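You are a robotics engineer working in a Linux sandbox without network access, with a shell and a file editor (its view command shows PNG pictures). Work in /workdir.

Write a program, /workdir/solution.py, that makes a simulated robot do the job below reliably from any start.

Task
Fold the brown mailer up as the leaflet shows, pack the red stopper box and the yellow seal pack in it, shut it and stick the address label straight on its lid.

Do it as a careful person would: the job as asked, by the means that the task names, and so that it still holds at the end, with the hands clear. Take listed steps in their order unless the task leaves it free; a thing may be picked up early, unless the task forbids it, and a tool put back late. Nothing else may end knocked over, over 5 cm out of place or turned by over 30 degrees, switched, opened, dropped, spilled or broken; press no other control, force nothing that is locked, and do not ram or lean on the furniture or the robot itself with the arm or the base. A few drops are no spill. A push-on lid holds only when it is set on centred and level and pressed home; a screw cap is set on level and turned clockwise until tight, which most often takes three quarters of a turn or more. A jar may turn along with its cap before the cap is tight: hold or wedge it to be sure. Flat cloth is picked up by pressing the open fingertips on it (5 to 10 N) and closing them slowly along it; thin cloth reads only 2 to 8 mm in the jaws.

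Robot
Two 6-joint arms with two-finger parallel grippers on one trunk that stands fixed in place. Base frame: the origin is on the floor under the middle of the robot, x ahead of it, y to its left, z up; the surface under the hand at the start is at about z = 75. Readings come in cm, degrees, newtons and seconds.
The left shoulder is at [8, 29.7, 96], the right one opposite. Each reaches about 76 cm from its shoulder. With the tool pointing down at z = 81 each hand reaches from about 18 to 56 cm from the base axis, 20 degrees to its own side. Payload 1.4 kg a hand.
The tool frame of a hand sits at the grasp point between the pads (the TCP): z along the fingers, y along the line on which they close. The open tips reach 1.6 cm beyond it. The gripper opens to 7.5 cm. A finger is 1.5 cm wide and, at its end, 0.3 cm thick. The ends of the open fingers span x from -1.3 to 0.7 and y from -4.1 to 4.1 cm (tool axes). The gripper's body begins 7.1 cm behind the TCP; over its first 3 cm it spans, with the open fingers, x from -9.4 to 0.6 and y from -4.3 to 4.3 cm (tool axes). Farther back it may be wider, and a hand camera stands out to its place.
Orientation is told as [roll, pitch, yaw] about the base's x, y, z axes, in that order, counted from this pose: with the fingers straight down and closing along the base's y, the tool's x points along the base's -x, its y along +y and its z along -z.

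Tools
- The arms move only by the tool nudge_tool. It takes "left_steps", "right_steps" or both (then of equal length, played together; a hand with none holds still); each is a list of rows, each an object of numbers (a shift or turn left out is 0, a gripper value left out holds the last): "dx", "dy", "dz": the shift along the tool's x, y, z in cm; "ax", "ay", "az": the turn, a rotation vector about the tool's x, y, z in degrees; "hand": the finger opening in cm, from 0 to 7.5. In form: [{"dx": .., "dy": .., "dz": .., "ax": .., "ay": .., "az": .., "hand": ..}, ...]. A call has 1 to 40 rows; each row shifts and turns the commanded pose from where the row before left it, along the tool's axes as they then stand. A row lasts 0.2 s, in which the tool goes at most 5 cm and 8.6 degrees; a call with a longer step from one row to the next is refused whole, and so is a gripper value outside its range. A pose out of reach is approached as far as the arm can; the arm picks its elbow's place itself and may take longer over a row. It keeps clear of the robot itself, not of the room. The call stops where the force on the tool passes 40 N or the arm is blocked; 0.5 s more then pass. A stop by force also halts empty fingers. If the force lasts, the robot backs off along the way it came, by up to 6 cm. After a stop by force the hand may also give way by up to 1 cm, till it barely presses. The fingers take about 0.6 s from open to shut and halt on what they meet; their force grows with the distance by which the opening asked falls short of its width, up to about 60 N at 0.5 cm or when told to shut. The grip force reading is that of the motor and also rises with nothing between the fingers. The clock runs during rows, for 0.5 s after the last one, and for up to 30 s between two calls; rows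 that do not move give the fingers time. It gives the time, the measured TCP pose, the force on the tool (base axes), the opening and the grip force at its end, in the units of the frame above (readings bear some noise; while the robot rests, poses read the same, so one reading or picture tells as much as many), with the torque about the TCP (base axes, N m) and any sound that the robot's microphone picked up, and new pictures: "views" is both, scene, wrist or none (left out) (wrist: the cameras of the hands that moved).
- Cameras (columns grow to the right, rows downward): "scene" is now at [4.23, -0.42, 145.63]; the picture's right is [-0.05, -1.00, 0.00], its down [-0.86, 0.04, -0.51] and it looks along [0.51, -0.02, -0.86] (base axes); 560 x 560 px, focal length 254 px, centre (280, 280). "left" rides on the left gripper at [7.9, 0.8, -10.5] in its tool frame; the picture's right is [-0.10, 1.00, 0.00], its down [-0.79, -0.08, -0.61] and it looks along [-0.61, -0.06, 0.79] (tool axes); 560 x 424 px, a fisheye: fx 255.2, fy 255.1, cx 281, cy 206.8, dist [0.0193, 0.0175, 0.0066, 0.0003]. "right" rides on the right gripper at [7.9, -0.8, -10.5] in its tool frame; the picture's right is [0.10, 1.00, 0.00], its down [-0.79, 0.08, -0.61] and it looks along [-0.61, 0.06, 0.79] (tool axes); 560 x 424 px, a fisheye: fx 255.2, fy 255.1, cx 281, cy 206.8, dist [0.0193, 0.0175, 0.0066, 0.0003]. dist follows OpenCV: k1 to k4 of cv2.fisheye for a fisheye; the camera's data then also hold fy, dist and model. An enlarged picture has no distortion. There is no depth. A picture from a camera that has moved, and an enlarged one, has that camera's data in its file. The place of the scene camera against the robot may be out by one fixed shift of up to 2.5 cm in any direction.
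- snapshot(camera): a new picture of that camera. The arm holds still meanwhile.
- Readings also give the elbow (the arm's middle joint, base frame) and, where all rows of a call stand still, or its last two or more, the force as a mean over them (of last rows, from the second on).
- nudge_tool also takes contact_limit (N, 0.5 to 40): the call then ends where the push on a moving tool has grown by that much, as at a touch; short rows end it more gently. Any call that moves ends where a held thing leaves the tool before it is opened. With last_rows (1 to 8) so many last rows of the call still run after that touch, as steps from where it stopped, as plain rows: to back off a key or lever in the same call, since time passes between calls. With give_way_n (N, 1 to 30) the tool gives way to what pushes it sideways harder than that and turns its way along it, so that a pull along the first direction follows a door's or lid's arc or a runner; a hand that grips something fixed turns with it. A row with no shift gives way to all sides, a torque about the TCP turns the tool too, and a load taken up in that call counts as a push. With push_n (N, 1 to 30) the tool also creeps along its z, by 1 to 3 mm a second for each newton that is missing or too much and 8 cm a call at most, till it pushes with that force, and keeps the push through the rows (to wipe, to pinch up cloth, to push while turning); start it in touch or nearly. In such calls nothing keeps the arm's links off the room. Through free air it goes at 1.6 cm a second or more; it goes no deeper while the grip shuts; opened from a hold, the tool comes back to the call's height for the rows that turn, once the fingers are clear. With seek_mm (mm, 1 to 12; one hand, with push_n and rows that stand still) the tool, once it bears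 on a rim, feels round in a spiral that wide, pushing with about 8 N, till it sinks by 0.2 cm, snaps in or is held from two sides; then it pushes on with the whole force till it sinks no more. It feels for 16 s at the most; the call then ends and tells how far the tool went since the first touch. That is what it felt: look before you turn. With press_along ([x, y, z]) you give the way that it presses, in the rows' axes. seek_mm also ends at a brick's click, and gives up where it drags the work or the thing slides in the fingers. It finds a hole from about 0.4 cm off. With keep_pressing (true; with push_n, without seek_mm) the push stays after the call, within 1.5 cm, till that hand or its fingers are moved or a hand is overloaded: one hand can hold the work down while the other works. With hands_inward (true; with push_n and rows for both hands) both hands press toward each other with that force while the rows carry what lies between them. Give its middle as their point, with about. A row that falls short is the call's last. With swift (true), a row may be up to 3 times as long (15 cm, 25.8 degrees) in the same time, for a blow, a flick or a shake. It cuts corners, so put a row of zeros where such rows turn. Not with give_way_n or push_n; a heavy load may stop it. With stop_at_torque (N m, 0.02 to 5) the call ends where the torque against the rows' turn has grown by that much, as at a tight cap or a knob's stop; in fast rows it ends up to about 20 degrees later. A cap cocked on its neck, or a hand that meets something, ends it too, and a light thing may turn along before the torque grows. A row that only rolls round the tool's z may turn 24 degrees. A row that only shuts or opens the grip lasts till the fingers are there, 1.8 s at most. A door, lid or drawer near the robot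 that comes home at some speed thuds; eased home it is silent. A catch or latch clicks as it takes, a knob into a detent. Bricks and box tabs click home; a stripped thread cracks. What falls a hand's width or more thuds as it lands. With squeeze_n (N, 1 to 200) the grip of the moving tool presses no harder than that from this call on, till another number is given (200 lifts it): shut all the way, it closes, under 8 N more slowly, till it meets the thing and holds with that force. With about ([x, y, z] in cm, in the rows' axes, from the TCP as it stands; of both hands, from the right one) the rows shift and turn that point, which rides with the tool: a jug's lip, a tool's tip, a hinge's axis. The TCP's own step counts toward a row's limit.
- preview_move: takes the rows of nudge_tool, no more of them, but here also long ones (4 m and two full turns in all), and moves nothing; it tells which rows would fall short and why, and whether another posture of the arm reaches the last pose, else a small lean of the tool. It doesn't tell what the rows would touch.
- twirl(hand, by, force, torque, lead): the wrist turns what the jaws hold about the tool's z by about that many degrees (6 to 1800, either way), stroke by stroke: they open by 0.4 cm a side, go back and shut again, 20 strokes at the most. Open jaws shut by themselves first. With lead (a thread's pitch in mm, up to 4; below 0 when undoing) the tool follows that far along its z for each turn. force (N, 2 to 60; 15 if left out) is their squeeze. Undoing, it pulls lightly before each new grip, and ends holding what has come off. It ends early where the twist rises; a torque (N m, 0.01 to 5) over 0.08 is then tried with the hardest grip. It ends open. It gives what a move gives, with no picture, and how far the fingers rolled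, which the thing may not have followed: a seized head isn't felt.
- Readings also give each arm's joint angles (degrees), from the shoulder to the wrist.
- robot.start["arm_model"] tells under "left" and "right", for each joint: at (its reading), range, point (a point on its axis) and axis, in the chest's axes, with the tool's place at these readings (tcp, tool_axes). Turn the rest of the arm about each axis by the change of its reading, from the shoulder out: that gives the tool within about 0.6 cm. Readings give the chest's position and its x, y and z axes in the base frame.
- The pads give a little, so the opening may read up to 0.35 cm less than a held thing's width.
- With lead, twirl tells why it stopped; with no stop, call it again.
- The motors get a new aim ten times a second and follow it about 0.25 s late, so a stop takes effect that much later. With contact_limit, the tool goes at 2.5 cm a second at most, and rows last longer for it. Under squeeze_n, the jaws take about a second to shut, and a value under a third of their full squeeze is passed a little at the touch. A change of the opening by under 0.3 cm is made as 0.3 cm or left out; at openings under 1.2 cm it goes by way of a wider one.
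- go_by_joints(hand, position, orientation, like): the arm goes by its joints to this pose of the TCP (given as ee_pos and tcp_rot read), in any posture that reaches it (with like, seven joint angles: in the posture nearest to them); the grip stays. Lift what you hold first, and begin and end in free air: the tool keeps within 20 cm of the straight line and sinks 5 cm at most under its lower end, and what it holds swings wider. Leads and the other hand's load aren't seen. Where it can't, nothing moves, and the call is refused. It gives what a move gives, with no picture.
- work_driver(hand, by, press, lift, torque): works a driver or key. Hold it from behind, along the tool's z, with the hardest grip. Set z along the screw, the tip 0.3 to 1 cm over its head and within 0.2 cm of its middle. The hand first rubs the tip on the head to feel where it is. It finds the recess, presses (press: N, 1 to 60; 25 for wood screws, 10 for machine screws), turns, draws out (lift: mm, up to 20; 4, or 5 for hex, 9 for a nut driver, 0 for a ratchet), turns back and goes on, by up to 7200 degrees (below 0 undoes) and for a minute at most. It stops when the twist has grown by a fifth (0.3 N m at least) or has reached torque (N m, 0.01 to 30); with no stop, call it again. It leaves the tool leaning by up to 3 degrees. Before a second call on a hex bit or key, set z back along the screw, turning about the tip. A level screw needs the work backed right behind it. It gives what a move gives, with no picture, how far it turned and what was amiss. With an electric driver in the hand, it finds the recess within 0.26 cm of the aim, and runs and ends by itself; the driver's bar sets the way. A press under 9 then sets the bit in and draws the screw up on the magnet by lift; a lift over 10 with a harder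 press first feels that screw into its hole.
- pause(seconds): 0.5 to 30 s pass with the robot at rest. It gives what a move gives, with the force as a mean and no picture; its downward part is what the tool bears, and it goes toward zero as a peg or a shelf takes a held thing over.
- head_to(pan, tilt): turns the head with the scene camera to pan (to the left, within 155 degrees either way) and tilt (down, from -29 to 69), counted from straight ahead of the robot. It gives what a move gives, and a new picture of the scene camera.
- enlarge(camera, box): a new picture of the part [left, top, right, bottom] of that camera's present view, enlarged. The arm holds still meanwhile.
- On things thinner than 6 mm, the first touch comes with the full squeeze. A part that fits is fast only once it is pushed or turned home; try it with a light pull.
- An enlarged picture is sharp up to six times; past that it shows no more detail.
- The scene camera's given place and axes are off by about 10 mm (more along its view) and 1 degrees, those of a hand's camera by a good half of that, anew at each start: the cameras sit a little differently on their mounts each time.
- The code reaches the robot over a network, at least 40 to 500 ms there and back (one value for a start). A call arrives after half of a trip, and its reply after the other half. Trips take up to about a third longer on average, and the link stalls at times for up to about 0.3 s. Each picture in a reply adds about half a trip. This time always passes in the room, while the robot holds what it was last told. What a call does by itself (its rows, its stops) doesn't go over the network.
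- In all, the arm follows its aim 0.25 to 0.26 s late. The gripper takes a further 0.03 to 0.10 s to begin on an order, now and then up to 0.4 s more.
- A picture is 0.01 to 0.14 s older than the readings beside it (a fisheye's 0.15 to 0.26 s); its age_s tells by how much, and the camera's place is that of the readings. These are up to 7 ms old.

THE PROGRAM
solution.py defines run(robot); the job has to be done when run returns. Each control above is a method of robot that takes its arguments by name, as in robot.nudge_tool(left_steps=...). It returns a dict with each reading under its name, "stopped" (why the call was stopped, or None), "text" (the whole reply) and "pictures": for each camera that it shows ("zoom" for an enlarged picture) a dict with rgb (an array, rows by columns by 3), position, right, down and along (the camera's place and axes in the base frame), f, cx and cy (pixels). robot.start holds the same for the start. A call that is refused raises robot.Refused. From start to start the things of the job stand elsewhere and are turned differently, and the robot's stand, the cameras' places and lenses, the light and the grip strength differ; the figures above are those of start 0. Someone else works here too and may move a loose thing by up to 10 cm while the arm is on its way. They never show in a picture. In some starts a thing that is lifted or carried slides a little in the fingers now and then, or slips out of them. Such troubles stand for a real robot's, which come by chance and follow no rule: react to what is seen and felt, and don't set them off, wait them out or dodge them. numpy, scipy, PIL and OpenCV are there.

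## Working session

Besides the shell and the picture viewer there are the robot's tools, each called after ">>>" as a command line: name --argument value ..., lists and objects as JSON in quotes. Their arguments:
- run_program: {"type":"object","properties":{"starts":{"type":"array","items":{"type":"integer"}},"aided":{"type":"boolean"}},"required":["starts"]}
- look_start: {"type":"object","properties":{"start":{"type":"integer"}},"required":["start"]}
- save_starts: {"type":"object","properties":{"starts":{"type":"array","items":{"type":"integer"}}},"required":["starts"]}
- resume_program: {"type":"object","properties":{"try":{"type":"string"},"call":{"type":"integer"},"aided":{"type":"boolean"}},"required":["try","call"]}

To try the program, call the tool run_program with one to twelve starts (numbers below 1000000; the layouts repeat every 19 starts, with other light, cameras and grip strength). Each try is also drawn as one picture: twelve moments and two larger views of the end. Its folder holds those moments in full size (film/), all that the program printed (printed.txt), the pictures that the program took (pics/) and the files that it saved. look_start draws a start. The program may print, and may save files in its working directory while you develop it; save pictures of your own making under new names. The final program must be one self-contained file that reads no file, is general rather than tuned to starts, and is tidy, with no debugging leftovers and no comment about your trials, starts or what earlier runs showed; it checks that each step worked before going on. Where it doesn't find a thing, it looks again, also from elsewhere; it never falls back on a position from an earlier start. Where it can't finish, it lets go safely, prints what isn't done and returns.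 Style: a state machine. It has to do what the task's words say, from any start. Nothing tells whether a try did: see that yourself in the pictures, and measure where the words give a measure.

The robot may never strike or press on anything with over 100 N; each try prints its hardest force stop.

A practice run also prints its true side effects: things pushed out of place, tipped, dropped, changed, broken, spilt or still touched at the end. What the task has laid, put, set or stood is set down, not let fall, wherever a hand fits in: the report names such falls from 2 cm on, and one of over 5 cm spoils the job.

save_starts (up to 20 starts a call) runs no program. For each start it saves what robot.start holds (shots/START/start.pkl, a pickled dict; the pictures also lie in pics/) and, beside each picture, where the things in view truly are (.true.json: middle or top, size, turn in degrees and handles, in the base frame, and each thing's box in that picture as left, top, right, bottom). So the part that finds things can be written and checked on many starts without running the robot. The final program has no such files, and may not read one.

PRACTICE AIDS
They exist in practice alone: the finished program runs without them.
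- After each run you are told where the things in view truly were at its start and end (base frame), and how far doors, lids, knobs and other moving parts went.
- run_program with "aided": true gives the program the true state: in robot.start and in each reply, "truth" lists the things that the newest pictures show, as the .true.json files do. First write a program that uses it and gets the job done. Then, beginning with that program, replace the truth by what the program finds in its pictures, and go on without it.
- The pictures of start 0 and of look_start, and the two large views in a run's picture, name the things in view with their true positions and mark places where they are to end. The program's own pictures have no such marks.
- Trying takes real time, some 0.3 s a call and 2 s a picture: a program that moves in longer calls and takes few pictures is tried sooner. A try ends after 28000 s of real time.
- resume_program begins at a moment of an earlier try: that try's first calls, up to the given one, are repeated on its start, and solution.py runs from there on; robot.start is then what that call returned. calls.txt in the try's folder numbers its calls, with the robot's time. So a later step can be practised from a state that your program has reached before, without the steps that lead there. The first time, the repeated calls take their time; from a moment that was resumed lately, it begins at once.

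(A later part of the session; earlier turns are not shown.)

```bash
cd /workdir/dev; cat f2.py
```

```text
class Frame:
    """The mailer's frame as one hand sees it: u toward the lid, w toward that hand's side, z up."""
    def __init__(s,h,o,M): s.h,s.o,s.M,s.s=h,o,M,SIDE[h]
    def d(s,u,w,z): return s.M@vec(u,s.s*w,z)
    def p(s,u,w,z): return s.o+s.d(u,w,z)
    def R(s,yaw=0,out=0,back=0,swing=0):
        return s.M@turn(EX,-s.s*out)@turn(EY,-back)@turn(EX,-s.s*swing)@turn(EZ,-s.s*yaw)@DOWN
    def way(s,tip,R,o=0,finger=0,F=None):
        # finger: -1 the inner one (at yaw 0; the near one at yaw 90), +1 the outer one
        off=TIP+vec(0,s.s*finger*o/2,0);t=s.p(*tip);R=s.R(*R)
        return at(t,R,o,off) if F is None else push(s.h,t,R,s.d(*F),o,off)
def fr(g,h): return Frame(h,*g.box)
def see(g,size=50):
    g.zoom(g.box[0]+EZ*4,size);g.truth();g.box=frame(g)
def angle(g,n): return g.angles.get(n,90)
def go(g,h,ways,**k): return g.move({h:ways},**k)
def rise(g,h,dz=14,o=None):
    p,R=g.pose(h);go(g,h,[(p,R,None),(p+EZ*dz,R,o)],speed=2)
def away(g,h,o=0): go(g,h,g.jpath(h,vec(30,SIDE[h]*27,93),DOWN,o))
def press(g,h,u,w,R,F=15,o=0,high=12):
    f=fr(g,h)
    go(g,h,g.jpath(h,*f.way((u,w,high),R,o))+[f.way((u,w,1.5),R,o)])
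    go(g,h,[f.way((u,w,.25),R,o),f.way((u,w,.25),R,o,F=(0,0,-F))],speed=.6)
def arc(r,a,n=0):
    a=np.radians(a);return r*np.cos(a)+n*np.sin(a),r*np.sin(a)-n*np.cos(a)
def back_ear(g,h):
    f=fr(g,h);k=OTHER[h];U=8.5;b=P_['earback']
    press(g,k,U,5.5,(0,15,b))
    go(g,h,g.jpath(h,*f.way((U,16.4,9),(0,7,b),7.5,1))+[f.way((U,16.4,1.3),(0,7,b),7.5,1)])
    go(g,h,[f.way((U,16.4,0),(0,7,b),7.5,1,(0,0,-3)),f.way((U,15.1,0),(0,7,b),7.5,1,(0,-5,-3))],speed=.5)
    W=[]
    for a in (7,14,21,28,35,42):
        w,z=arc(5.6,a);fw,fz=arc(-5,a,-1)
        W.append(f.way((U,9.48+w,z+.3),(0,7-.6*a,b),7.5,1,(0,fw,fz)))
    go(g,h,W,speed=.6)
    go(g,h,[f.way((U,15.2,5),(0,-15,b),7.5,1),f.way((U,17,6),(0,7,b),7.5,1),f.way((U,17.3,4),(0,35,b),0),f.way((U,16.6,1.2),(0,35,b),0)])
    see(g)
    W=[f.way((U,16,.3),(0,35,b)),f.way((U,13.7,.4),(0,35,b))]
    for a in range(20,171,15):
        w,z=arc(4.2,a,.3);fw,fz=arc(0,a,-1.5)
        W.append(f.way((U,9.48+w,z+.12),(0,35-max(0,a-110)*.5,b),F=(0,fw,fz)))
    W.append(f.way((U,5.5,.8),(0,5,b),F=(0,0,-3)))
    go(g,h,W,speed=1);see(g)
    go(g,h,[f.way((U,6,3),(0,5,b)),f.way((U,9,5),(0,10,b)),f.way((U,11,9),(0,10,b))],speed=1.5)
    rise(g,k,10);see(g)
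def unpinch(g,h,o=5,dz=7):
    p,R=g.pose(h);go(g,h,[(p,R,None),(p,R,o),(p+EZ*dz,R,o)],speed=2)
def carry(g,h,c,yaw=0,speed=1.5):
    o,M=g.box;T=turn(EZ,yaw)@M.T;p,R=g.cmd[h];o1=vec(*c,75)
    go(g,h,[(o1+T@(p-o),T@R,None)],speed=speed);g.box=(o1,turn(EZ,yaw))
def haul(g,h,c,yaw=0):
    grip_ear(g,h,0,25);see(g);carry(g,h,c,yaw);see(g)
def grip_ear(g,h,a,b):
    f=fr(g,h);u,z=arc(4.2,a,-4.0);R=f.R(0,0,b);p=f.p(6.15+u,9.48,z+.12)
    go(g,h,g.jpath(h,p+EZ*6,R,4)+[(p,R,4)]);go(g,h,[(p,R,0)],squeeze_n=200)
    return g.pose(h)+(a,)
def tip_up(g,k,a):
    f=fr(g,k);T=turn(f.d(1,0,0),-a*f.s);c=f.p(0,9.8,0);p,R=g.cmd[k]
    return (c+T@(p-c),T@R,None)

MY=1.6
def about(pose,c,T): return (c+T@(pose[0]-c),T@pose[1])+tuple(pose[2:])
def servo(g,h,p,n=3,tol=.25,most=3):
    for i in range(n):
        e=p-g.pose(h)[0]
        if np.linalg.norm(e)<tol: break
        e*=min(1,most/np.linalg.norm(e));go(g,h,[(g.cmd[h][0]+e*.9,g.cmd[h][1],None)],speed=.6)
def front_wall(g,h):
    k=OTHER[h];V=2;t=P_['out'];L=45;f=fr(g,h);keep=g.cmd[k]+(None,);o=7.5;R=(90,0,L,t)
    go(g,h,g.jpath(h,*f.way((-15,V,7),R,o,-1)))
    go(g,k,[about(keep,f.p(13,0,0),turn(g.box[1]@EY,12))],speed=.6,spin=3);see(g);f=fr(g,h)
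    go(g,h,[f.way((-14.5,V,1.1),R,o,-1),f.way((-12,V,1.1),R,o,-1),f.way((-10.3,V,1.6),R,o,-1)],speed=1)
    go(g,k,[keep],speed=.6,spin=3);unpinch(g,k,3,8);see(g)
    press(g,k,2.5,2.5,(25,20,8),F=20);see(g);f=fr(g,h)
    W=[];r=5.5;F=MY*19/r
    for a in range(30,136,15):
        u,z=arc(r,a,.3+1.2*max(0,1-a/75));fu,fz=arc(0,a,-F)
        W.append(f.way((-6.15-u,V,z+.12),R,o,-1,F=(-fu,0,fz)))
    go(g,h,W,speed=1);see(g)
    for N in P_['NN']:
        u,z=arc(6,160,.3);fu,fz=arc(0,160,-N);go(g,h,[f.way((-6.15-u,V,z+.12),R,o,-1,F=(-fu,0,fz))],speed=.6);see(g)
    if P_['hold']: g.call('pause',seconds=P_['hold']);see(g)
    go(g,h,[f.way((u,V,z),R,o,-1) for u,z in ((-1.5,3),(-5,5.5),(-8,8))]+[f.way((-8,V+8,13),(90,t,10),o,-1)],speed=1.5)
    see(g)
def ear_pose(f,e,o,r=3.7,z=3.8,du=0):
    P=f.way((-6.15+du,9.48+r,z),(-90,0,0),o);return about(P,f.p(-6.15,9.48,0),turn(EZ,-f.s*e))
def front_ear(g,h):
    f=fr(g,h);E=P_['E'][h=='right']
    go(g,h,g.jpath(h,*ear_pose(f,10,7.5,2.7,10,-1.8))+[ear_pose(f,10,7.5,2.7,3.8,-1.8)])
    go(g,h,[ear_pose(f,10,o,r,3.8,du) for o,r,du in ((6,2.8,-1.4),(4.5,3,-1),(3,3.3,-.5),(1.5,3.6,0),(0,3.7,0),(0,3.7,0))],speed=1,squeeze_n=200);see(g)
    go(g,h,[ear_pose(f,e,0) for e in np.linspace(10,E,11)],speed=1);see(g)
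    if P_['ehold']: g.call('pause',seconds=P_['ehold']);see(g)
    go(g,h,[ear_pose(f,e,0) for e in np.linspace(E,90,5)]+[ear_pose(f,90,3),ear_pose(f,90,3,z=9)],speed=1.5);see(g)
def turn_ear(g,h,grip,angles,F=6,slide=0,drag=0):
    f=fr(g,h);p,R,a0=grip;c=f.p(6.15,9.48,.12);W=[]
    for a,s in zip(angles,np.broadcast_to(slide,len(angles))):
        T=turn(g.box[1]@-EY,a-a0);M=MY*19*min(1,a/14);d=f.d(s,0,0)
        W.append(pushing(h,c+d+T@(p-c),T@R,-F*EZ+f.d(drag,0,0),c+d+f.d(-M/F,0,0))+(None,))
    go(g,h,W,speed=.8,spin=4)
def back_wall(g,h):
    k=OTHER[h];b=P_['b0']
    away(g,h);G=g.pose(k)+(0,);turn_ear(g,k,G,[0,15,38]);see(g)
    G=grip_ear(g,h,angle(g,'back wall'),b);turn_ear(g,h,G,[G[2]]);unpinch(g,k,3,0)
    f=fr(g,k);p,R=g.cmd[k];go(g,k,[(p-R[:,2]*7,R,3),(p-R[:,2]*7+f.d(-3,10,3),f.R(0,10,20),3)]);see(g)
    aim=P_['aim'];S=P_['sx']-g.box[0][0];turn_ear(g,h,G,np.linspace(G[2],aim,5),slide=np.linspace(0,S,5),F=P_['bF'],drag=P_['drag']);box=g.box;see(g)
    for i in range(3):
        a=angle(g,'back wall')
        if abs(a-P_['aim'])<1.5: break
        aim+=P_['aim']-a;now=g.box;g.box=box;turn_ear(g,h,G,[aim],slide=S);see(g)
def side(g,h):
    f=fr(g,h);k=OTHER[h];U=P_['U'];b=P_['sb'];keep=g.cmd[k]+(None,)
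    go(g,h,g.jpath(h,*f.way((U,27,8),(0,40,15),0)))
    go(g,k,[tip_up(g,k,12)],speed=.5,spin=3)
    go(g,h,[f.way((U,26,2.5),(0,40,15),0),f.way((U,22.4,3),(0,40,15),0)],speed=1.5)
    go(g,k,[keep],speed=.5,spin=3);see(g,60);f=fr(g,h)
    W=[f.way((U,w,z),(0,t,b),o,-1,(0,-fw,fz)) for w,z,t,o,fw,fz in ((19.7,7.4,42,2,.7,.7),(15.8,10.5,45,5,1.3,0),(12,11.3,45,6.7,1.5,-.5),(8.7,11,45,6.7,1.7,-1))]
    W+=[f.way((U,10,z),(0,t,b),o,1,(0,-P_['N'],-2)) for z,t,o in ((5.2,45,6.7),(5,27,6.1),(4.4,8,5.4))]
    go(g,h,W,speed=1,squeeze_n=200);see(g,40)
def palm(g,h,o,F,U=2,b=40,z=.9):
    f=fr(g,h);p,R,_=f.way((U,9.5,z),(0,0,b),0);return pushing(h,p,R,-F*EZ,p+R@vec(.6,0,-7.1))+(o,)
def clinch(g,h):
    f=fr(g,h);U=P_['U'];b=P_['sb'];Z=P_['Z'];B=P_['cb'];U2=P_['cu']
    go(g,h,[f.way((u,10,z),(0,0,l),o,1,(0,-2,-3)) for u,z,l,o in ((U,3,b,4.8),(U2,Z,B,4.6))],speed=.8,spin=3)
    go(g,h,[f.way((U2,10,Z+.2),(0,0,B),o,1,(0,0,0)) for o in (3.5,2.5,1.5)]+[f.way((U2,9.5,Z+.2),(0,0,B),0)],speed=.5);see(g,30)
    for i in range(3):
        g.heard=None;f=fr(g,h);go(g,h,[g.cmd[h]+(0,)],squeeze_n=P_['sq']);see(g,30)
        go(g,h,[palm(g,h,0,F,U2,B,P_['pz']) for F in (4,P_['pF'])],speed=.4);see(g,30)
        if g.heard: break
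        P=g.cmd[h]+(0,);go(g,h,[about(P,f.p(0,9.5,7.5),turn(f.M@EX,a)) for a in (4,-4,0)],speed=.5,spin=2);see(g,30)
        if g.heard: break
        go(g,h,[g.pose(h)+(0,)],squeeze_n=200);see(g,30)
    go(g,h,[g.cmd[h]+(2.2,)],squeeze_n=200);see(g,30)
    go(g,h,[palm(g,h,2.2,0,U2,B,2.5),fr(g,h).way((0,9.5,3),(0,0,32),2.2)],speed=1);see(g,30)
    if abs(angle(g,h+' wall top')-90)>12: raise SystemExit
def wing_pose(f,th,ph,o,F=0,tool=None):
    P=f.way((6.25,12.7,15),(90,P_["wo"],0),o)
    if tool is not None: P=about(P,f.p(6.25,11.7,0),turn(EZ,f.s*(tool-th)))
    p,R,o=about(about(P,f.p(6.25,8.7,0),turn(EZ,f.s*th)),f.p(6.25,0,7.2),turn(f.M@EY,-ph))
    return (p,R,o) if not F else pushing(f.h,p,R,-F*EZ,f.p(6.25-min(1,ph/14)*MY*8.7/F,8.7,7.2))+(o,)
def lid_frame(g,h):
    f=fr(g,h);b=angle(g,'back wall');return shifted(f,f.d(7.1*np.cos(np.radians(b)),0,0)),b-90+angle(g,'lid')
def shifted(f,d,a=0): return Frame(f.h,f.o+d,turn(EZ,a)@f.M)
def wings(g):
    F={h:lid_frame(g,h)[0] for h in SIDE};PH=P_['ph'];TH=P_['th'];A=P_['th0']
    for h,f in F.items():
        p,R,o=wing_pose(f,0,0,7,tool=A);go(g,h,g.jpath(h,p-R[:,2]*6,R,7)+[(p,R,7)])
    g.move({h:[wing_pose(f,A*k,0,o,tool=A) for k,o in ((0,5),(.3,3),(.6,1.5),(1,0),(1,0))] for h,f in F.items()},squeeze_n=200);see(g)
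    g.move({h:[wing_pose(f,th,0,0,1.5) for th in np.linspace(A,TH,7)] for h,f in F.items()},speed=1.5,spin=5);see(g)
    g.move({h:[wing_pose(f,TH,PH*k,0,P_['wF']) for k in np.linspace(0,1,6)] for h,f in F.items()},speed=1.5,spin=4);see(g)
    g.move({h:[g.pose(h)+(None,),g.pose(h)+(1.5,)] for h in F})
    g.move({h:[(g.cmd[h][0]-g.cmd[h][1][:,2]*5.5,g.cmd[h][1],1.5)] for h in F},speed=1);see(g)
    g.move({h:[(g.cmd[h][0]+f.d(3,5,2),g.cmd[h][1],1.5)] for h,f in F.items()});see(g)
def e2(a): return vec(-np.sin(np.radians(a)),np.cos(np.radians(a)))
def tuck(g,h):
    f,ph=lid_frame(g,h);t0=angle(g,'tuck flap');K=vec(6.25,7.2)+12*e2(ph);d=P_['ed']
    def way(t,lean,gap=0,F=None):
        E=K+6.56*e2(ph+t)+gap*e2(40);R=f.R(0,P_['tout'],lean);P=f.p(E[0],P_['tv'],E[1]);p=P-R@vec(-.6-d,0,1.6-d)
        return (p,R,0) if F is None else pushing(h,p,R,f.d(*F),P)+(0,)
    go(g,h,g.jpath(h,*way(t0,0,3))+[way(t0,0,1)])
    for tt in P_['TT']:
        go(g,h,[way(t,max(0,ph+t-115),F=(P_['H'],0,-P_['V'])) for t in tt],speed=.6);see(g)
    go(g,h,[way(t,max(0,ph+t-115)) for t in (60,40)]+[way(40,0,3)],speed=1.5);see(g)
def lower_lid(g,k):
    f,ph=lid_frame(g,k);R=(90,P_['bo'],0)
    def on(a,r,F=(0,0,0),gap=0): u,z=arc(r,90-a,-.3-gap);return f.way((6.25-u,2,7.2+z),R,0,F=F)
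    go(g,k,g.jpath(k,*on(ph,11,gap=4))+[on(ph,11,gap=1.5)])
    for A in P_['LA']:
        go(g,k,[on(a,np.interp(a,(20,68),(11,7.5)),np.interp(a,(20,50),(0,1))*vec(-1,0,-5)) for a in np.linspace(ph,A,5)],speed=.8);see(g)
        go(g,k,[on(40,9,gap=1)],speed=1);see(g)
def brace(g,k):
    f,_=lid_frame(g,k);R=f.R(90,P_['bo'],P_['bl']);C=f.p(6.4,P_['bv'],7.3);p=C-R@vec(-1.8,0,-2)+f.d(1.1,0,0)
    go(g,k,g.jpath(k,p+f.d(1.5,0,5),R,0)+[(p+f.d(1,0,1),R,0)])
    go(g,k,[(p,R,0),pushing(k,p,R,f.d(-P_['bH'],0,-P_['bV']),C)+(0,)],speed=.6);see(g)
def shut(g,h):
    f,ph=lid_frame(g,h);t0=angle(g,'tuck flap');d=P_['d'];T=P_['T'];OUT=P_['OUT'];L0=P_['L0'];N=P_['TN']
    def near(ph,t,gap=0): return vec(6.25,7.2)+12*e2(ph)+d*e2(ph+t)-(.15+gap)*e2(ph+t+90)
    def way(L,lean,o,finger,F=(0,0)): return f.way((L[0],P_['sv'],L[1]),(90,0,lean,OUT),o,finger,(F[0],0,F[1]))
    def force(ph,t): return N*e2(ph+t+90)+vec(0,-P_['V2'])
    def span(ph,t,lean): return min(7.5,d*np.sin(np.radians(t))/np.sin(np.radians(90-ph+lean))+P_['loose'])
    go(g,h,g.jpath(h,*way(near(ph,t0,4),0,7.5,-1))+[way(near(ph,t0,1),0,7.5,-1)])
    go(g,h,[way(near(ph,t),L0*k,7.5,-1,force(ph,max(t,85))*k) for t,k in zip(np.linspace(t0,88,5),(0,.5,.7,.9,1))],speed=.6,spin=4);see(g)
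    go(g,h,[way(near(ph,t),L0,6.2,-1,force(ph,t)) for t in (100,T)],speed=.5);see(g)
    o=span(ph,T,L0)
    go(g,h,[way(near(ph,T),L0,x,-1,force(ph,T)*k) for x,k in ((5.5,1),(o+.6,1),(o,.6),(o-P_['tight'],.2))],speed=.5);see(g)
    def low(a): return way(near(a,T),L0+(a-ph)*P_['follow'],o-P_['tight'],-1,(P_['H3'],-P_['V3']))
    a=P_['low'];go(g,h,[low(x) for x in np.linspace(ph,a,5)[1:]],speed=.6,spin=3);see(g)
    for i in range(3):
        e=P_['low']-lid_frame(g,h)[1]
        if e<2: break
        a+=min(e,8);go(g,h,[low(a)],speed=.6,spin=3);see(g)
    p,R=g.pose(h);go(g,h,[(p,R,None),(p-R[:,2]*.5,R,o),(p-R[:,2]*6,R,o)],speed=1);see(g)
    f,ph=lid_frame(g,h)
    def on(a,F,gap=0,e=2.5):
        u,z=arc(12-e,90-a,-.15-gap);return way((6.25-u,7.2+z),5,0,1,(0,-F))
    go(g,h,[on(ph,0,3),on(ph,0,.5)],speed=1.5)
    go(g,h,[on(a,6) for a in np.linspace(ph,90,4)],speed=.6);see(g);go(g,h,[on(90,15)],speed=.6);see(g)
    rise(g,h,8);k=OTHER[h];go(g,k,[g.pose(k)+(0,),(g.pose(k)[0]+f.d(2,-3,8),g.pose(k)[1],0)],speed=1.5);see(g);away(g,h);away(g,k);g.call('pause',seconds=P_['wait']);see(g,26)
def thing(g,n):
    g.zoom(g.items[n],26);t=[t for t in g.now['truth'] if t['name']==n][0];g.items[n]=vec(*t['centre']);g.note('   item',t['centre'],t['yaw'],t['tilt']);return t
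def pick(g,h,n,leans,backs=(0,)):
    t=thing(g,n);c=vec(*t['centre'][:2],75.8);best=None
    for lean in leans:
        for back in backs:
            for k in (0,180):
                M=turn(EZ,t['yaw']+k);R=M@turn(EY,-lean)@DOWN;p=c-M[:,0]*back-R@TIP
                if best is None and min(joints_for(h,p+EZ*z,R)[1] for z in (0,5))>6: best=(p,R,lean,back)
    if best is None: return
    p,R,lean,back=best;go(g,h,g.jpath(h,p+EZ*5,R,7.5));servo(g,h,p+EZ*5);d=g.cmd[h][0]-p-EZ*5
    go(g,h,[(p+d,R,7.5)],speed=1);servo(g,h,p,1);go(g,h,[g.cmd[h]+(0,)],squeeze_n=25);thing(g,n)
    go(g,h,[(p+EZ*5,R,0)],speed=1);thing(g,n);return lean,back,t['size'][1]
def pack(g,h,n,v):
    away(g,h,7.5);g.zoom(g.items[n],26);G=pick(g,h,n,(30,35,25,40))
    if not G:
        lean,back,w=pick(g,h,n,(50,60,70,75),(1,2,3));R=turn(EY,-lean)@DOWN;p=vec(57-back,32,75.8)-R@TIP
        go(g,h,[(p+EZ*4,R,0)],speed=1.5);go(g,h,[(p+EZ*.5,R,0)],speed=.6);servo(g,h,p,2);go(g,h,[g.cmd[h]+(7.5,),(p+EZ*6,R,7.5)],speed=1.5)
        g.items[n]=vec(57,32,76);away(g,h,7.5);G=pick(g,h,n,(30,35,25,40))
    lean,back,w=G;see(g);f=fr(g,h);R=(0,0,lean);u=.4-back
    go(g,h,[(g.cmd[h][0]+EZ*5,g.cmd[h][1],0),f.way((u-1,27,11.5),R),f.way((u-3,22,11.5),R),f.way((u-3,v,11.5),R),f.way((u,v,10),R)],speed=2);servo(g,h,f.way((u,v,10),R)[0])
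    go(g,h,[(g.cmd[h][0]-EZ*8,g.cmd[h][1],0)],speed=1);servo(g,h,f.way((u,v,1.15),R)[0],2);g.items[n]=f.p(u,v,1);thing(g,n)
    go(g,h,[g.cmd[h]+(w+.7,)]);go(g,h,[(g.cmd[h][0]+f.d(-1,-np.sign(v)*.4,10),g.cmd[h][1],None)],speed=1);go(g,h,[f.way((-4,16,13),R,w+.7)]);thing(g,n);see(g)
def label(g,az,p):
    h='right';go(g,h,g.jpath(h,vec(20,-50,97),DOWN,4.5));g.head(-35,55);g.items['address label']=vec(41,-40,82.5);t=thing(g,'address label');L=vec(*t['centre']);d=turn(EZ,t['yaw']+90)@EX
    def look(at,size=22):
        g.zoom(at,size);g.note('   label',[(x['centre'],x['yaw'],x['tilt']) for x in g.now['truth'] if 'label' in x['name']])
    z=turn(EZ,az)@d;lat=np.cross(EZ,z);R=turn(lat,p)@axes(z,lat);off=1.2*az/30;tip=L-d*2.95-np.cross(EZ,d)*off
    go(g,h,g.jpath(h,*at(tip-z*3+EZ*7,R,4.5))+[at(tip-z*3,R,4.5)]);go(g,h,[at(tip,R,4.5)],speed=1,views='wrist');look(L)
    go(g,h,[at(tip,R,0)],squeeze_n=15,views='wrist');look(L)
    go(g,h,[at(tip+EZ*2-d,R,0)],speed=.5);go(g,h,[at(tip+EZ*8-d*2,R,0)],speed=1,views='wrist');look(L+EZ*5)
    inhand=R.T@turn(lat,p)@np.c_[d,np.cross(EZ,d),EZ];g.head(0,62);see(g);o,M=g.box;o=o+EZ*7.25
    def way(q,far,lift,op=0):
        B=M@turn(EY,q);return at(o+M@vec(4.25-far,-1.75-off,.25+lift),B@inhand.T,op)
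    go(g,h,g.jpath(h,*way(35,5.9,12))+[way(35,5.9,6)],views='wrist');look(o+EZ*4,26)
    go(g,h,[way(35,5.9,4.1)],speed=.5);look(o,26);go(g,h,[way(35,6.7,2.5),way(35,7.1,1)],speed=.5,views='wrist');look(o,26)
    k='left';f=shifted(fr(g,k),EZ*7.25);R=(70,35,5);go(g,k,g.jpath(k,*f.way((2,-.5,6),R))+[f.way((2,-.5,1.5),R)]);go(g,k,[f.way((2,-.5,.25),R,F=(0,0,-6))],speed=.6);look(o,26)
    go(g,h,[way(35,7.1,1.3,1.3)]);go(g,h,[way(35,10,1.3,1.3)],speed=.5);go(g,h,[way(35,11,8,1.3)],views='wrist');look(o,26);see(g)
    rise(g,'left',8);away(g,h);away(g,'left');look(o,26);see(g,26)
P_=dict(wo=27,E=(160,160),ehold=0,Z=1.7,cb=38,cu=1.5,sq=5,pz=1.2,pF=12,cx=43,earback=4,b0=-2,sb=32,U=-.5,N=4,aim=88,out=20,sx=40,bx=37,bF=4,drag=1.5,NN=(14,22),hold=0,eo=(2.3,2.3),ph=49,th=95,wait=2,ed=2,LA=(68,),sv=0.5,tout=20,tv=1,H=3,V=5,TT=((0,15,30),(45,60),(75,)),d=4.3,OUT=25,TN=5,V2=.5,V3=5,H3=-1.5,tight=.6,follow=.7,L0=25,loose=0,low=67,bo=40,bl=-3,bv=4,bH=3,bV=5,th0=20,wF=2.5,T=118)
def stage(g,n):
    if n==0: away(g,'left');back_ear(g,'left');back_ear(g,'right');see(g)
    if n==1: away(g,'right');haul(g,'left',(P_['cx'],1))
    if n==2: front_wall(g,'right');rise(g,'left',12);away(g,'left');see(g)
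    if n==3:
        haul(g,'right',(P_['bx'],0));front_ear(g,'left');g.G=grip_ear(g,'left',0,P_['b0']);unpinch(g,'right',3,9);see(g);front_ear(g,'right')
    if n==4: back_wall(g,'right')
    if n==5: side(g,'left');clinch(g,'left')
    if n==6:
        go(g,'left',[g.cmd['left']+(0,)],squeeze_n=25);unpinch(g,'right',3,8);p,R=g.cmd['left'];go(g,'left',[(p+vec(44,7,75)-g.box[0]*vec(1,1,0)-EZ*75,R,0)],speed=1);see(g);carry(g,'left',(43.5,7),2);see(g)
        go(g,'right',[fr(g,'right').way((-2,16,11),(0,10,30),0)]);side(g,'right');clinch(g,'right')
        for h in SIDE: unpinch(g,h,3,7);p,R=g.cmd[h];go(g,h,[(p+fr(g,h).d(-3,10,3),R,3)])
        see(g)
    if n==6.5: away(g,'right');pack(g,'left','yellow seal pack',-3.1);pack(g,'left','red stopper box',3.2);away(g,'left')
    if n==7: wings(g)
    if n==8: lower_lid(g,'left');brace(g,'left')
    if n==8.5: tuck(g,'right')
    if n==9: shut(g,'right')
    if n==10: label(g,35,20)

def run(robot):
    V=FP[robot.start['pictures']['scene']['f']]
    g=Rig(robot);g.items={'red stopper box':vec(49.5,30.2,76),'yellow seal pack':vec(71,26,76)};g.truth();g.head(0,62);g.box=frame(g);g.truth()
    g.fixed=[block_points(vec(45.2,-39.5,0),0,(12,12,7.5))]
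    try:
        P_.update(NN=(20,))
        if V==1: P_.update(sq=8,pF=16)
        if V==2: P_.update(sv=-1,sq=3)
        if V==3: P_.update(Z=2.3,sq=12,pF=20)
        for n in (0,1,2,3,4,5,6,6.5,7,8,9,10):
            if n==6.5 and V>=2: continue
            g.note('== stage',n);stage(g,n);g.save()
    finally: g.save()
```

```bash
cd /workdir/dev; cat sim.py; cat t4.py; cat t.sh; cat flt.sh sh2.sh ls.sh; cat mk.py
```

```text
"""Own rough replica of robot + blank, same call interface as the real robot."""
import mujoco, numpy as np, cv2
from core import *
from guard import body_room,arm_room
T=.25
def prism(name,pts,z0=-T/2,z1=T/2):
    v=[(a/100,b/100,z/100) for a,b in pts for z in (z0,z1)]
    return '<mesh name="%s" vertex="%s"/>'%(name,' '.join('%g %g %g'%p for p in v))
def rect(u0,u1,v0,v1): return [(u0,v0),(u1,v0),(u1,v1),(u0,v1)]
def panels():
    P={}  # name: parent, hinge point(u,v), axis, outline, hinge length
    P['front wall']=('',(-6.15,0),(0,1,0),rect(-13.15,-6.3,-9.5,9.5),19)
    P['back wall']=('',(6.15,0),(0,-1,0),rect(6.3,13.23,-9.5,9.5),19)
    P['lid']=('back wall',(13.23,0),(0,-1,0),rect(13.3,25.24,-8.7,8.7),17.4)
    P['tuck flap']=('lid',(25.24,0),(0,-1,0),[(25.3,-8.25),(29.6,-8.25),(31.1,-7.6),(31.8,-6.05),(31.8,6.05),(31.1,7.6),(29.6,8.25),(25.3,8.25)],16.5)
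    for h,s in SIDE.items():
        m=lambda L:[(a,s*b) for a,b in L]
        ear=[(6.45,9.55),(6.45,14.75),(6.8,15.1),(11.4,15.1),(12.8,12.65),(13,9.55)]
        P[h+' front ear']=('front wall',(-9,s*9.48),(s,0,0),m([(-a,b) for a,b in ear]),6.5)
        P[h+' back ear']=('back wall',(9,s*9.48),(s,0,0),m(ear),6.5)
        P[h+' outer wall']=('',(0,s*9.83),(s,0,0),m(rect(-6.27,6.27,9.9,16.92)),12.3)
        P[h+' wall top']=(h+' outer wall',(0,s*16.92),(s,0,0),m(rect(-5.85,5.85,17.05,17.47)),11.7)
        P[h+' inner wall']=(h+' wall top',(0,s*17.6),(s,0,0),m([(-5.85,17.7),(5.85,17.7),(5.55,24.5),(-5.55,24.5)]),11.7)
        P[h+' lid wing']=('lid',(19,s*8.7),(s,0,0),m([(13.5,8.75),(14.1,10.7),(15.3,12.2),(16.9,13.7),(18.6,14.85),(22.4,14.85),(24.55,8.75)]),11)
    return P
P=panels()
def f3(v,k=100): return ' '.join('%g'%(x/k) for x in v)
class Sim:
    class Refused(Exception): pass
    def __init__(s,c=(36,0),yaw=0,mu=.75,mut=.75,kk=.065,back=14,items=(),extra='',seed=0,err=0,hi=172,load=0,muc=.4):
        s.back=back;s.set=np.zeros(len(P));s.snap=.22;rng=np.random.default_rng(seed);A=[];names=[]
        def body(n):
            par,hp,ax,out,L=P[n];pp=P[par][1] if par else (0,0);id=n.replace(' ','_')
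            A.append(prism(id,[(a-hp[0],b-hp[1]) for a,b in out]))
            top=100 if 'wall top' in n else 114 if 'inner' in n else hi
            return '<body name="%s" pos="%s"><joint name="%s" axis="%s" stiffness="%g" damping="%g" armature="2e-5" range="-90 %g"/><geom class="card" type="mesh" mesh="%s"/>%s</body>'%(id,f3((hp[0]-pp[0],hp[1]-pp[1],0)),id,f3(ax,1),kk*L,kk*L*.02,top,id,''.join(body(k) for k in P if P[k][0]==n)+('<site name="%stab" pos="%s"/>'%(n.split()[0],f3((0,SIDE[n.split()[0]]*7.05,0)))+''.join('<geom class="card" type="box" pos="%s" size="%s"/>'%(f3((k*3.25,SIDE[n.split()[0]]*6.68,0)),f3((1.15,.5,T/2))) for k in (1,-1)) if 'inner' in n else ''))
        blank='<body name="blank" pos="%s" euler="0 0 %g"><freejoint/>%s%s</body>'%(f3((c[0],c[1],75.125)),yaw,''.join('<geom class="card" type="box" pos="%s" size="%s"/>'%(f3((u,v,0)),f3((a,b,T/2))) for u,v,a,b in [(0,0,6.15,8.85)]+[(u,k*v,a,b) for k in (1,-1) for u,v,a,b in ((0,9.55,6.15,.2),(0,9.1,1.95,.25),(5.325,9.1,.825,.25),(-5.325,9.1,.825,.25))]),''.join(body(k) for k in P if P[k][0]=='')+''.join('<site name="%sslot" pos="%s"/>'%(h,f3((0,sg*9.15,.04))) for h,sg in SIDE.items()))
        arms='';act='';eq=''.join('<connect site1="%stab" site2="%sslot" active="false" solref=".01 1"/>'%(h,h) for h in SIDE)
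        sec=[(1.6,-.5,.5,.15),(1.5,-.68,.6,.26),(-1.2,-3.4,.6,.75),(-5.9,-8.1,.6,2.8),(-7.1,-9.3,.6,2.8)]
        for sg in (1,-1):
            for nm,idx in (('a',(0,1,2)),('b',(2,3,4))):
                v=[(x,sg*y,sec[i][0]) for i in idx for x in sec[i][1:3] for y in ((.04,.04+sec[i][3]) if i==0 else (0,sec[i][3]))]
                A.append('<mesh name="f%s%d" vertex="%s"/>'%(nm,sg+1,' '.join(f3(p) for p in v)))
        for h,sg in SIDE.items():
            steps=((6,30*sg,96),(2,0,0),(0,0,26.4),(-6,0,24.5),(0,0,7.4),(0,0,0));hs=(-sg*EZ,EY,EY,EY,-sg*EX,EY)
            ct='contype="%d" conaffinity="%d"'%((2,5) if sg>0 else (4,3))
            G=['','<geom type="capsule" fromto="0 0 0.05 0 0 .264" size=".035" %s rgba=".9 .9 .9 1" mass="1"/>'%ct,'<geom type="capsule" fromto="-.06 0 0.02 -.06 0 .245" size=".033" %s rgba=".9 .9 .9 1" mass="1"/>'%ct,'<geom type="capsule" fromto="0 0 0 0 0 .074" size=".038" %s rgba=".3 .3 .3 1" mass=".4"/>'%ct,'','']
            x=''
            for i in range(6):
                x+='<body name="%s%d" pos="%s" gravcomp="1"><inertial pos="0 0 %g" mass="%g" diaginertia=".002 .002 .002"/><joint name="%s%d" axis="%s" armature="%g" damping="%g" frictionloss="%g"/>%s'%(h,i,f3(steps[i]),(0,.13,.12,.04,0,0)[i],(.3,1.2,1,.4,.3,.1)[i],h,i,f3(hs[i],1),.03 if i<3 else .003,6 if i<3 else .7,.45 if i<3 else .06,G[i])
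                act+='<position joint="%s%d" kp="%g"/>'%(h,i,STIFFNESS[i])
            R=axes(-sg*EY,EX)@from_rotvec(rng.normal(0,1,3)*2*err);q=Rotation.from_matrix(R).as_quat(scalar_first=True)
            col='rgba="%s 1"'%('.35 .35 .55' if sg>0 else '.35 .5 .35')
            x+='<body name="%s" pos="%s" quat="%s" gravcomp="1">'%(h,f3(vec(4.4,-16.63*sg,0)+rng.normal(0,1,3)*.15*err),f3(q,1))
            x+='<geom name="%s body" type="box" pos="%s" size="%s" mass=".3" %s %s/>'%(h,f3((-4.4,0,-8.4)),f3((5,4.3,1.3)),ct,col)
            x+='<geom name="%s motor" type="capsule" fromto="%s %s" size=".03" mass=".3" %s %s/>'%(h,f3((-4.4,0,-11)),f3((-4.4,0,-17)),ct,col)
            x+='<geom name="%s stalk" type="capsule" fromto="%s %s" size=".007" mass=".01" %s %s/>'%(h,f3((0,0,-11)),f3((8.5,.8*sg,-11.5)),ct,col)
            x+='<geom name="%s cam" type="box" pos="%s" euler="0 -37 0" size="%s" mass=".03" %s %s/>'%(h,f3((8.7,.8*sg,-11.5)),f3((1.8,1.8,1.5)),ct,col)
            for k in (1,-1):
                x+='<body gravcomp="1"><joint name="%sf%d" type="slide" axis="0 %d 0" range="0 .0375" damping="300" armature="1"/>'%(h,k+1,k)+''.join('<geom name="%s finger%s%d" type="mesh" mesh="f%s%d" mass=".03" friction="%g .01 .0001" condim="4" priority="1" %s %s/>'%(h,n,k+1,n,k+1,mu,ct,col) for n in 'ab')+'</body>'
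            arms+=x+'</body>'*7
            act+='<position joint="%sf2" kp="48000" forcerange="-120 120"/>'%h
            eq+='<joint joint1="%sf0" joint2="%sf2" solref=".004 1"/>'%(h,h)
        xml='''<mujoco><option timestep="0.001" cone="elliptic" impratio="40" integrator="implicitfast"/><default><geom solref=".004 1" solimp=".98 .995 .001" friction="%g"/><default class="card"><geom density="%g" rgba=".8 .6 .35 1"/></default></default><asset>%s</asset><worldbody><geom name="table" type="plane" pos="0 0 .75" size="1 1 .1" priority="1" friction="%g" rgba=".6 .6 .62 1"/>%s%s%s</worldbody><equality>%s</equality><actuator>%s</actuator></mujoco>'''%(muc,160,''.join(A),mut,blank,arms,extra,eq,act)
        s.m=m=mujoco.MjModel.from_xml_string(xml);s.d=d=mujoco.MjData(m)
        m.body_mass[m.body('blank').id]+=load
        s.adr=np.array([m.joint(n.replace(' ','_')).qposadr[0] for n in P])
        s.jid=np.array([m.joint(n.replace(' ','_')).id for n in P]);s.k0=m.jnt_stiffness[s.jid].copy()
        s.j={h:np.array([m.joint('%s%d'%(h,i)).qposadr[0] for i in range(6)]) for h in SIDE}
        s.a={'left':0,'right':7};s.cmd={};s.open={};s.frames=[];s.film=0;s.touch={};s.view=dict(az=200,el=35,size=50)
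        for h,sg in SIDE.items(): s.put(h,vec(28,25*sg,97),DOWN,7.5)
        s.start=s.reply()
    def put(s,h,p,R,o):
        q=np.radians(joints_for(h,p,R)[0]);d=s.d;d.qpos[s.j[h]]=q;d.ctrl[s.a[h]:s.a[h]+7]=np.r_[q,o/200]
        for k in (0,2): d.qpos[s.m.joint('%sf%d'%(h,k)).qposadr[0]]=o/200
        s.cmd[h]=(p,R);s.open[h]=o;mujoco.mj_forward(s.m,d)
    def fold(s,**k):
        for n,a in k.items():
            for i,name in enumerate(P):
                if name.endswith(n.replace('_',' ')): s.d.qpos[s.adr[i]]=np.radians(a[0] if type(a)==tuple else a);r=a[1] if type(a)==tuple else a;s.m.qpos_spring[s.adr[i]]=np.radians(r);s.set[i]=np.radians(r/.58+14)
        mujoco.mj_forward(s.m,s.d);s.start=s.reply()
    def run(s,t,to=None):
        m,d=s.m,s.d;n=max(1,int(round(t/.02)));c0=d.ctrl.copy();y=np.radians(s.back)
        for i in range(n):
            if to is not None:
                d.ctrl[:]=c0+(to-c0)*(i+1)/n
            for _ in range(4):
                mujoco.mj_step(m,d,5)
                q=d.qpos[s.adr];r0=m.qpos_spring[s.adr];s.set=np.maximum(s.set,q);sb=y+.42*np.maximum(0,s.set-y)
                m.qpos_spring[s.adr]=np.clip(r0,q-sb,q+sb);m.jnt_stiffness[s.jid]=s.k0*y/sb
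            for k,(h,sg) in enumerate(SIDE.items()):
                if not d.eq_active[k] and np.linalg.norm(d.site(h+'tab').xpos-d.site(h+'slot').xpos)<s.snap/100: d.eq_active[k]=1;s.touch['CLICK',h]=1
            if i%5==0:
                f=np.zeros(6)
                for k in range(d.ncon):
                    c=d.contact[k];a,b=[m.geom(g).name or m.body(m.geom_bodyid[g]).name for g in c.geom]
                    if any(m.geom_contype[g]>1 for g in c.geom):
                        mujoco.mj_contactForce(m,d,k,f);key=tuple(sorted(x[:-1] if 'finger' in x else x for x in (a,b)));s.touch[key]=max(s.touch.get(key,0),f[0])
    def reply(s):
        d=s.d;r={'time':round(d.time,1),'stopped':None,'text':'','pictures':{}}
        for h in SIDE:
            q=np.degrees(d.qpos[s.j[h]]);pts,dirs,p,R=chain(h,q)
            J=np.c_[np.cross(dirs,(p-pts)/100),dirs];w=np.linalg.lstsq(J,STIFFNESS*(np.radians(q)-d.ctrl[s.a[h]:s.a[h]+6]),rcond=None)[0]
            r.update({h+'_ee_pos':list(np.round(p,2)),h+'_tcp_rot':list(to_rpy(R)),h+'_ft_force':np.round(w[:3],1).tolist(),h+'_moment':np.round(w[3:],2).tolist(),h+'_opening':round(200*d.joint(h+'f2').qpos[0],2),h+'_grasp_force':0})
        b=d.body('blank');R=b.xmat.reshape(3,3)
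        r['truth']=[dict(name='brown mailer',centre=np.round(b.xpos*100,1).tolist(),yaw=round(np.degrees(np.arctan2(R[1,0],R[0,0]))-90),tilt=round(np.degrees(np.arccos(min(1,R[2,2])))))]+[dict(name='brown mailer '+n,now=np.degrees(d.qpos[a])) for n,a in zip(P,s.adr)]
        return r
    def nudge_tool(s,left_steps=None,right_steps=None,squeeze_n=None,**k):
        rows={h:r for h,r in (('left',left_steps),('right',right_steps)) if r};short={}
        if squeeze_n:
            for h in rows: s.m.actuator_forcerange[s.a[h]+6]=np.array([-2,2])*min(60,squeeze_n)
        for i in range(len(next(iter(rows.values())))):
            to=s.d.ctrl.copy();t=.2
            for h,rr in rows.items():
                w=rr[i];p,R=s.cmd[h];dp=vec(*[w.get(k,0) for k in ('dx','dy','dz')]);dr=vec(*[w.get(k,0) for k in ('ax','ay','az')])
                if np.linalg.norm(dp)>5 or np.linalg.norm(dr)>8.6: raise s.Refused('long row')
                p=p+R@dp;R=R@from_rotvec(dr);q,room=joints_for(h,p,R)
                if room<-2: short[h+' hand out of reach']=(np.round(p,1).tolist(),np.round(q).tolist());continue
                s.cmd[h]=(p,R);to[s.a[h]:s.a[h]+6]=np.radians(q)
                if 'hand' in w:
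                    o=w['hand']
                    if o!=s.open[h] and not dp.any() and not dr.any(): t=.8
                    s.open[h]=o;s.d.ctrl[s.a[h]+6]=to[s.a[h]+6]=o/200 if o>0 else -.002
            if i%2==0 or i==len(rr)-1:
                for h in rows:
                    d,k=body_room(h,*s.cmd[h])
                    if d<0: key=('!GUARD '+h,'-'.join(k));s.touch[key]=max(s.touch.get(key,0),-d*10+.3)
                d,k=arm_room(s.cmd['left'],s.cmd['right'],s.open['left'],s.open['right'])
                if d<2: key=('!ARMS','-'.join(k));s.touch[key]=max(s.touch.get(key,0),(2-d)*10+.3)
            s.run(t,to)
            if s.film and i%s.film==0: s.shot()
            if short: break
        s.run(.5);r=s.reply();r.update(short);return r
    def pause(s,seconds): s.run(seconds);return s.reply()
    def head_to(s,**k):
        r=s.reply();r['pictures']['scene']=dict(position=vec(4,0,146),right=-EY,down=vec(-.86,0,-.51),along=vec(.51,0,-.86),f=250,cx=280,cy=280);return r
    def enlarge(s,**k): s.shot();return s.reply()
    def draw(s,az=200,el=35,size=50,at=None,n=330):
        m,d=s.m,s.d;c=(d.body('blank').xpos*100+EZ*6) if at is None else np.array(at,float)
        a,e=np.radians([az,el]);w=-vec(np.cos(a)*np.cos(e),np.sin(a)*np.cos(e),np.sin(e));r=unit(np.cross(w,EZ));dn=np.cross(w,r)
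        D=150;g=(np.arange(n)/n-.5)*size/D;V=w+g[None,:,None]*r+g[:,None,None]*dn;V=V.reshape(-1,3);V/=np.linalg.norm(V,axis=1)[:,None]
        gid=np.zeros(n*n,np.int32);dist=np.zeros(n*n);N=np.zeros(n*n*3)
        mujoco.mj_multiRay(m,d,(c-w*D)/100,V.ravel(),None,1,-1,gid,dist,N,n*n,10)
        sh=.55+.45*np.abs(N.reshape(-1,3)@unit(vec(-.3,.45,.85)));im=(m.geom_rgba[gid,:3]*sh[:,None]*255).reshape(n,n,3);G=gid.reshape(n,n)
        im[(G!=np.roll(G,1,0))|(G!=np.roll(G,1,1))]*=.55
        return np.ascontiguousarray(im.astype(np.uint8))
    def shot(s,label='',**k):
        im=s.draw(**{**s.view,**k});cv2.putText(im,'%.1f %s'%(s.d.time,label),(3,12),0,.42,(255,255,0));s.frames.append(im)
    def sheet(s,cols=4,sl=slice(None),out='/tmp/a.png'):
        F=s.frames[sl];F=F+[np.zeros_like(F[0])]*(-len(F)%cols)
        cv2.imwrite(out,np.vstack([np.hstack(F[i:i+cols]) for i in range(0,len(F),cols)])[:,:,::-1])
    def state(s):
        import copy
        return dict(qpos=s.d.qpos.copy(),ctrl=s.d.ctrl.copy(),eq=s.d.eq_active.copy(),spring=s.m.qpos_spring.copy(),set=s.set.copy(),cmd=dict(s.cmd),open=dict(s.open),fr=s.m.actuator_forcerange.copy(),t=s.d.time)
    def restore(s,a):
        s.d.qpos[:]=a['qpos'];s.d.qvel[:]=0;s.d.ctrl[:]=a['ctrl'];s.d.eq_active[:]=a['eq'];s.m.qpos_spring[:]=a['spring'];s.set=a['set'].copy();s.cmd=dict(a['cmd']);s.open=dict(a['open']);s.m.actuator_forcerange[:]=a['fr'];s.d.time=a['t']
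        mujoco.mj_forward(s.m,s.d);s.start=s.reply()
    def touched(s):
        t=', '.join('%s|%s %.0f'%(a,b,f) for (a,b),f in s.touch.items() if f>.2);s.touch={};return t
# t4.py FILE first last [k=v ...]: run stages in the replica, from the saved state of the stage before
import sys,os
from sim import *
exec(open('exp0.py').read());exec(open(sys.argv[1]).read())
O=dict(c=(36,0),yaw=0,tag='a',v=0,cols=4,film=0,az=200,el=35,size=50,sl=slice(None));K={}
for a in sys.argv[4:]:
    k,v=a.split('=');v=v if k=='tag' else eval(v)
    (O if k in O else P_ if k in P_ else K)[k]=v
S=Sim(c=O['c'],yaw=O['yaw'],**K);S.view=dict(az=O['az'],el=O['el'],size=O['size']);S.film=O['film']
first,last=eval(sys.argv[2]),eval(sys.argv[3]);ST=[0,1,2,3,4,5,6,7,8,8.5,9]
if O['tag'][0]=='p' and first==7:
    S.fold(front_wall=(89,85),back_wall=(89,86),ear=(90,88),outer_wall=(90,44),wall_top=(90,50),inner_wall=(90,54));S.d.eq_active[:2]=1
    for h,k in SIDE.items(): S.put(h,vec(O['c'][0]-4,O['c'][1]+20*k,90),turn(EY,-30)@DOWN,3)
    S.pause(1);S.start=S.reply()
elif first: S.restore(pickle.load(open('/tmp/st_%s%s.pkl'%(O['tag'],ST[ST.index(first)-1]),'rb')))
Rig.note=lambda s,*a:print(*a,'#',S.touched()) if (a[0] in('   T','   route') or O['v']) else None
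g=Rig(S);g.cmd=dict(S.cmd);g.head(0,65);g.box=frame(g);g.truth()
try:
    for n in [n for n in ST if first<=n<=last]:
        print('== stage',n,'t %.0f'%S.d.time);stage(g,n);pickle.dump(S.state(),open('/tmp/st_%s%s.pkl'%(O['tag'],n),'wb'))
finally:
    if S.frames: S.sheet(O['cols'],O['sl'])
#!/bin/bash
python t4.py "$@" 2>&1 | sed 's/left[ _]/L/g; s/right[ _]/R/g; s/front[ _]/f/g; s/back[ _]/b/g; s/[ _]wall//g; s/finger/F/g; s/, /,/g; s/  */ /g' | cut -c1-${W:-200}
sed -E 's/ [LR](fear|bear|outer|wall top|inner) (8[5-9]|9[0-5]);?//g; s/ [fb]wall (8[5-9]|9[0-5]);?//g'
./flt.sh | sed 's/[LR]lid wing 8.;\? //g; s/,75.1. -90 0//; s/tuck flap/t/g; s/tuck_flap/t/g' | tr '\n' '|' ; echo
#!/bin/bash
# ls.sh RUN FROM TO : truth lines of a log, short
f=$(ls -d /workdir/runs/$1* | head -1)/log.txt
sed -n "/stage ${2:-0}\$/,/stage ${3:-99}\$/p" $f | grep -E '^   |^==|NOT' | sed -E 's/left /L/g; s/right /R/g; s/front /f/g; s/back /b/g; s/ ?wall top/top/g; s/ wall//g; s/  */ /g; s/, /,/g; s/,75.1\]/]/; s/\.0 0;/;/; s/lid wing/wing/g; s/tuck flap/t/' | python -c "
import sys,re
last={}
for l in sys.stdin:
    l=l.strip()
    if l.startswith('T '):
        p=[x.strip() for x in l.split(' ',2)[2].split(';')] if l.count(' ')>1 else [];o=[]
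        for x in p:
            k=x.split(' ')[0]
            if not x: continue
            v=x.split(' ',1)[1]
            if k=='M':
                if last.get(k)!=v: o.append(v)
            elif k not in last or abs(float(last[k])-float(v))>1.5: o.append(k+v)
            else: continue
            last[k]=v
        print(l.split(' ')[1]+':',*o,end=' | ')
    else: print(('\n' if '==' in l else '')+l[:150],end=' | ')
"
echo
# mk.py FILES -- RUN:CALL:FUNC ... : build solution.py that dispatches on the resumed moment
import sys,glob,pickle
from core import *
a=sys.argv[1:];k=a.index('--');src=''.join(open(f).read()+'\n' for f in ['core.py','exp0.py']+a[:k]);T={}
for x in a[k+1:]:
    run,call,fn=x.split(':');L=pickle.load(open(glob.glob('/workdir/runs/%s*/log.pkl'%run)[0],'rb'));L=[None]*getattr(L[0][1],'get')('skip',0)+L
    n,_,r,cmd=L[int(call)-1];T[[x[2]['time'] for x in L[:int(call)] if x and 'time' in x[2]][-1]]=({h:(c[0].tolist(),c[1].tolist()) for h,c in cmd.items()},fn,int(call))
src+='''
RESUME=%r
def run(robot):
    robot.start=robot.pause(seconds=.5);t=robot.start['time']-.6;cmd,fn,call=RESUME[min(RESUME,key=lambda k:abs(k-t))]
    g=Rig(robot);g.cmd={h:(np.array(c[0]),np.array(c[1])) for h,c in cmd.items()};call+=1;g.skip=call;g.head(0,62);g.log[0][1]['skip']=call
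    g.box=(vec(38,0,75),np.eye(3));see(g)
    try: globals()[fn](g)
    finally: g.save()
'''%T
open('../solution.py','w').write(src)
```

```bash
cd /workdir/dev; for m in 0.55 0.65; do (time W=300 ./t.sh f2.py 7 7 tag=p$m c='(43,7)' yaw=0 load=.1 muc=$m | bash sh2.sh) 2>&1 | grep -v '^$\|user\|sys' & done; wait; ./ls.sh 028_start28 7 10 | cut -c1-1500; grep -a '   T' ../runs/028_start28/log.txt | tail -3 | cut -c1-500
```

```text
 T 1 M [43.0,7.0; # |== stage 7 t 1| T 5 M [43.4,7.0; Llid wing 19; Rlid wing 20 # RFa|Rlid_wing 34,LFa|Llid_wing 42| T 7 M [43.2,7.0; lid 1; t -4; Llid wing 94; Rlid wing 95 # LFa|Llid_wing 54,RFa|Rlid_wing 35,LFb|t 2,RFb|t 1| T 9 M [43.5,7.0; lid 49; t -6; Llid wing 94; Rlid wing 95 # LFb|t 2,RFb|t 2,LFa|Llid_wing 41,RFa|Rlid_wing 32| T 12 M [43.4,7.0; lid 43; # LFb|t 2,LFa|Llid_wing 27,RFa|Rlid_wing 31| T 14 M [43.4,7.0; lid 43; # |
real	0m18.291s
 T 1 M [43.0,7.0; # |== stage 7 t 1| T 5 M [43.4,7.1; Llid wing 19; Rlid wing 19 # LFa|Llid_wing 33,RFa|Rlid_wing 30| T 7 M [43.3,6.9; lid 1; t -5; Llid wing 94; Rlid wing 95 # LFa|Llid_wing 36,RFa|Rlid_wing 56,LFb|t 2,RFb|t 2| T 9 M [43.5,7.0; lid 49; t -7; Llid wing 94; Rlid wing 95 # LFb|t 2,RFb|t 2,LFa|Llid_wing 41,RFa|Rlid_wing 42| T 12 M [43.4,7.0; lid 36; # LFb|t 2,LFa|Llid_wing 26,RFa|Rlid_wing 28| T 14 M [43.4,7.0; lid 36; # |
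real	0m18.416s

== stage 7 | 206: [44.2,8.8,75.2] -88 Rwing20 Lwing15 Rtop89 Ltop88 Rbear90 Lbear90 Router90 Louter90 Rinner91 Linner92 | 208: [44.0,8.9,75.2] -90 Rwing92 Lwing92 lid-1 t-13 | 210: [43.9,8.7,75.2] -89 Lfear90 Rfear90 | 213: [43.9,8.7] -89 Rwing81 Lwing82 fwall89 | 215: | 
== stage 8 | route 4 0 0.9 | 218: [43.3,8.6] -87 bwall91 lid22 | NOT REACHABLE R[ 39.21933918 7.52176509 101.66699364] [40. 58. 14. 96. 74. 39.] | route 3 0 0.4 | !! STOPPED 219 None ['row 37 (row 37: joint 4 at its end (1 is at the shoulder); short by 0.5 cm and 4.0 degrees)'] | !! STOPPED 220 None ['row 5 (row 5: joint 4 at its end (1 is at the shoulder); short by 0.6 cm and 1.0 degrees)'] | 221: [43.1,8.6] -86 | 223: [43.1,8.6,75.2] -86 t9 | 225: t16 | 227: [43.1,8.6] -85 t2 | 
== stage 9 | NOT REACHABLE R[ 50.18814145 8.03944995 100.34072775] [ 38. 62. 14. 90. 69. -54.] | route 3 0 0.2 | !! STOPPED 228 None ['row 18 (row 18: joint 4 at its end (1 is at the shoulder); short by 2.5 cm and 1.0 degrees)'] | !! STOPPED 229 None ['row 1 (row 1: joint 4 at its end (1 is at the shoulder); short by 0.5 cm and 0.0 degrees)'] | 
   T 223 M [43.1, 8.6, 75.2] -86.0 0; back wall 91; tuck flap 9; left back ear 90; left inner wall 92; left outer wall 90; left wall top 88; lid 22; left lid wing 82; left front ear 90; right lid wing 81; right back ear 90
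   T 225 M [43.1, 8.6, 75.2] -86.0 0; back wall 91; tuck flap 16; left back ear 90; left inner wall 92; left outer wall 90; left wall top 88; lid 23; left lid wing 83; left front ear 90; right back ear 90; right lid wing 82
   T 227 M [43.1, 8.6, 75.1] -85.0 0; back wall 91; left back ear 90; tuck flap 2; left inner wall 92; left outer wall 90; left wall top 88; lid 23; left lid wing 82; left front ear 90; right back ear 90; front wall 89
```

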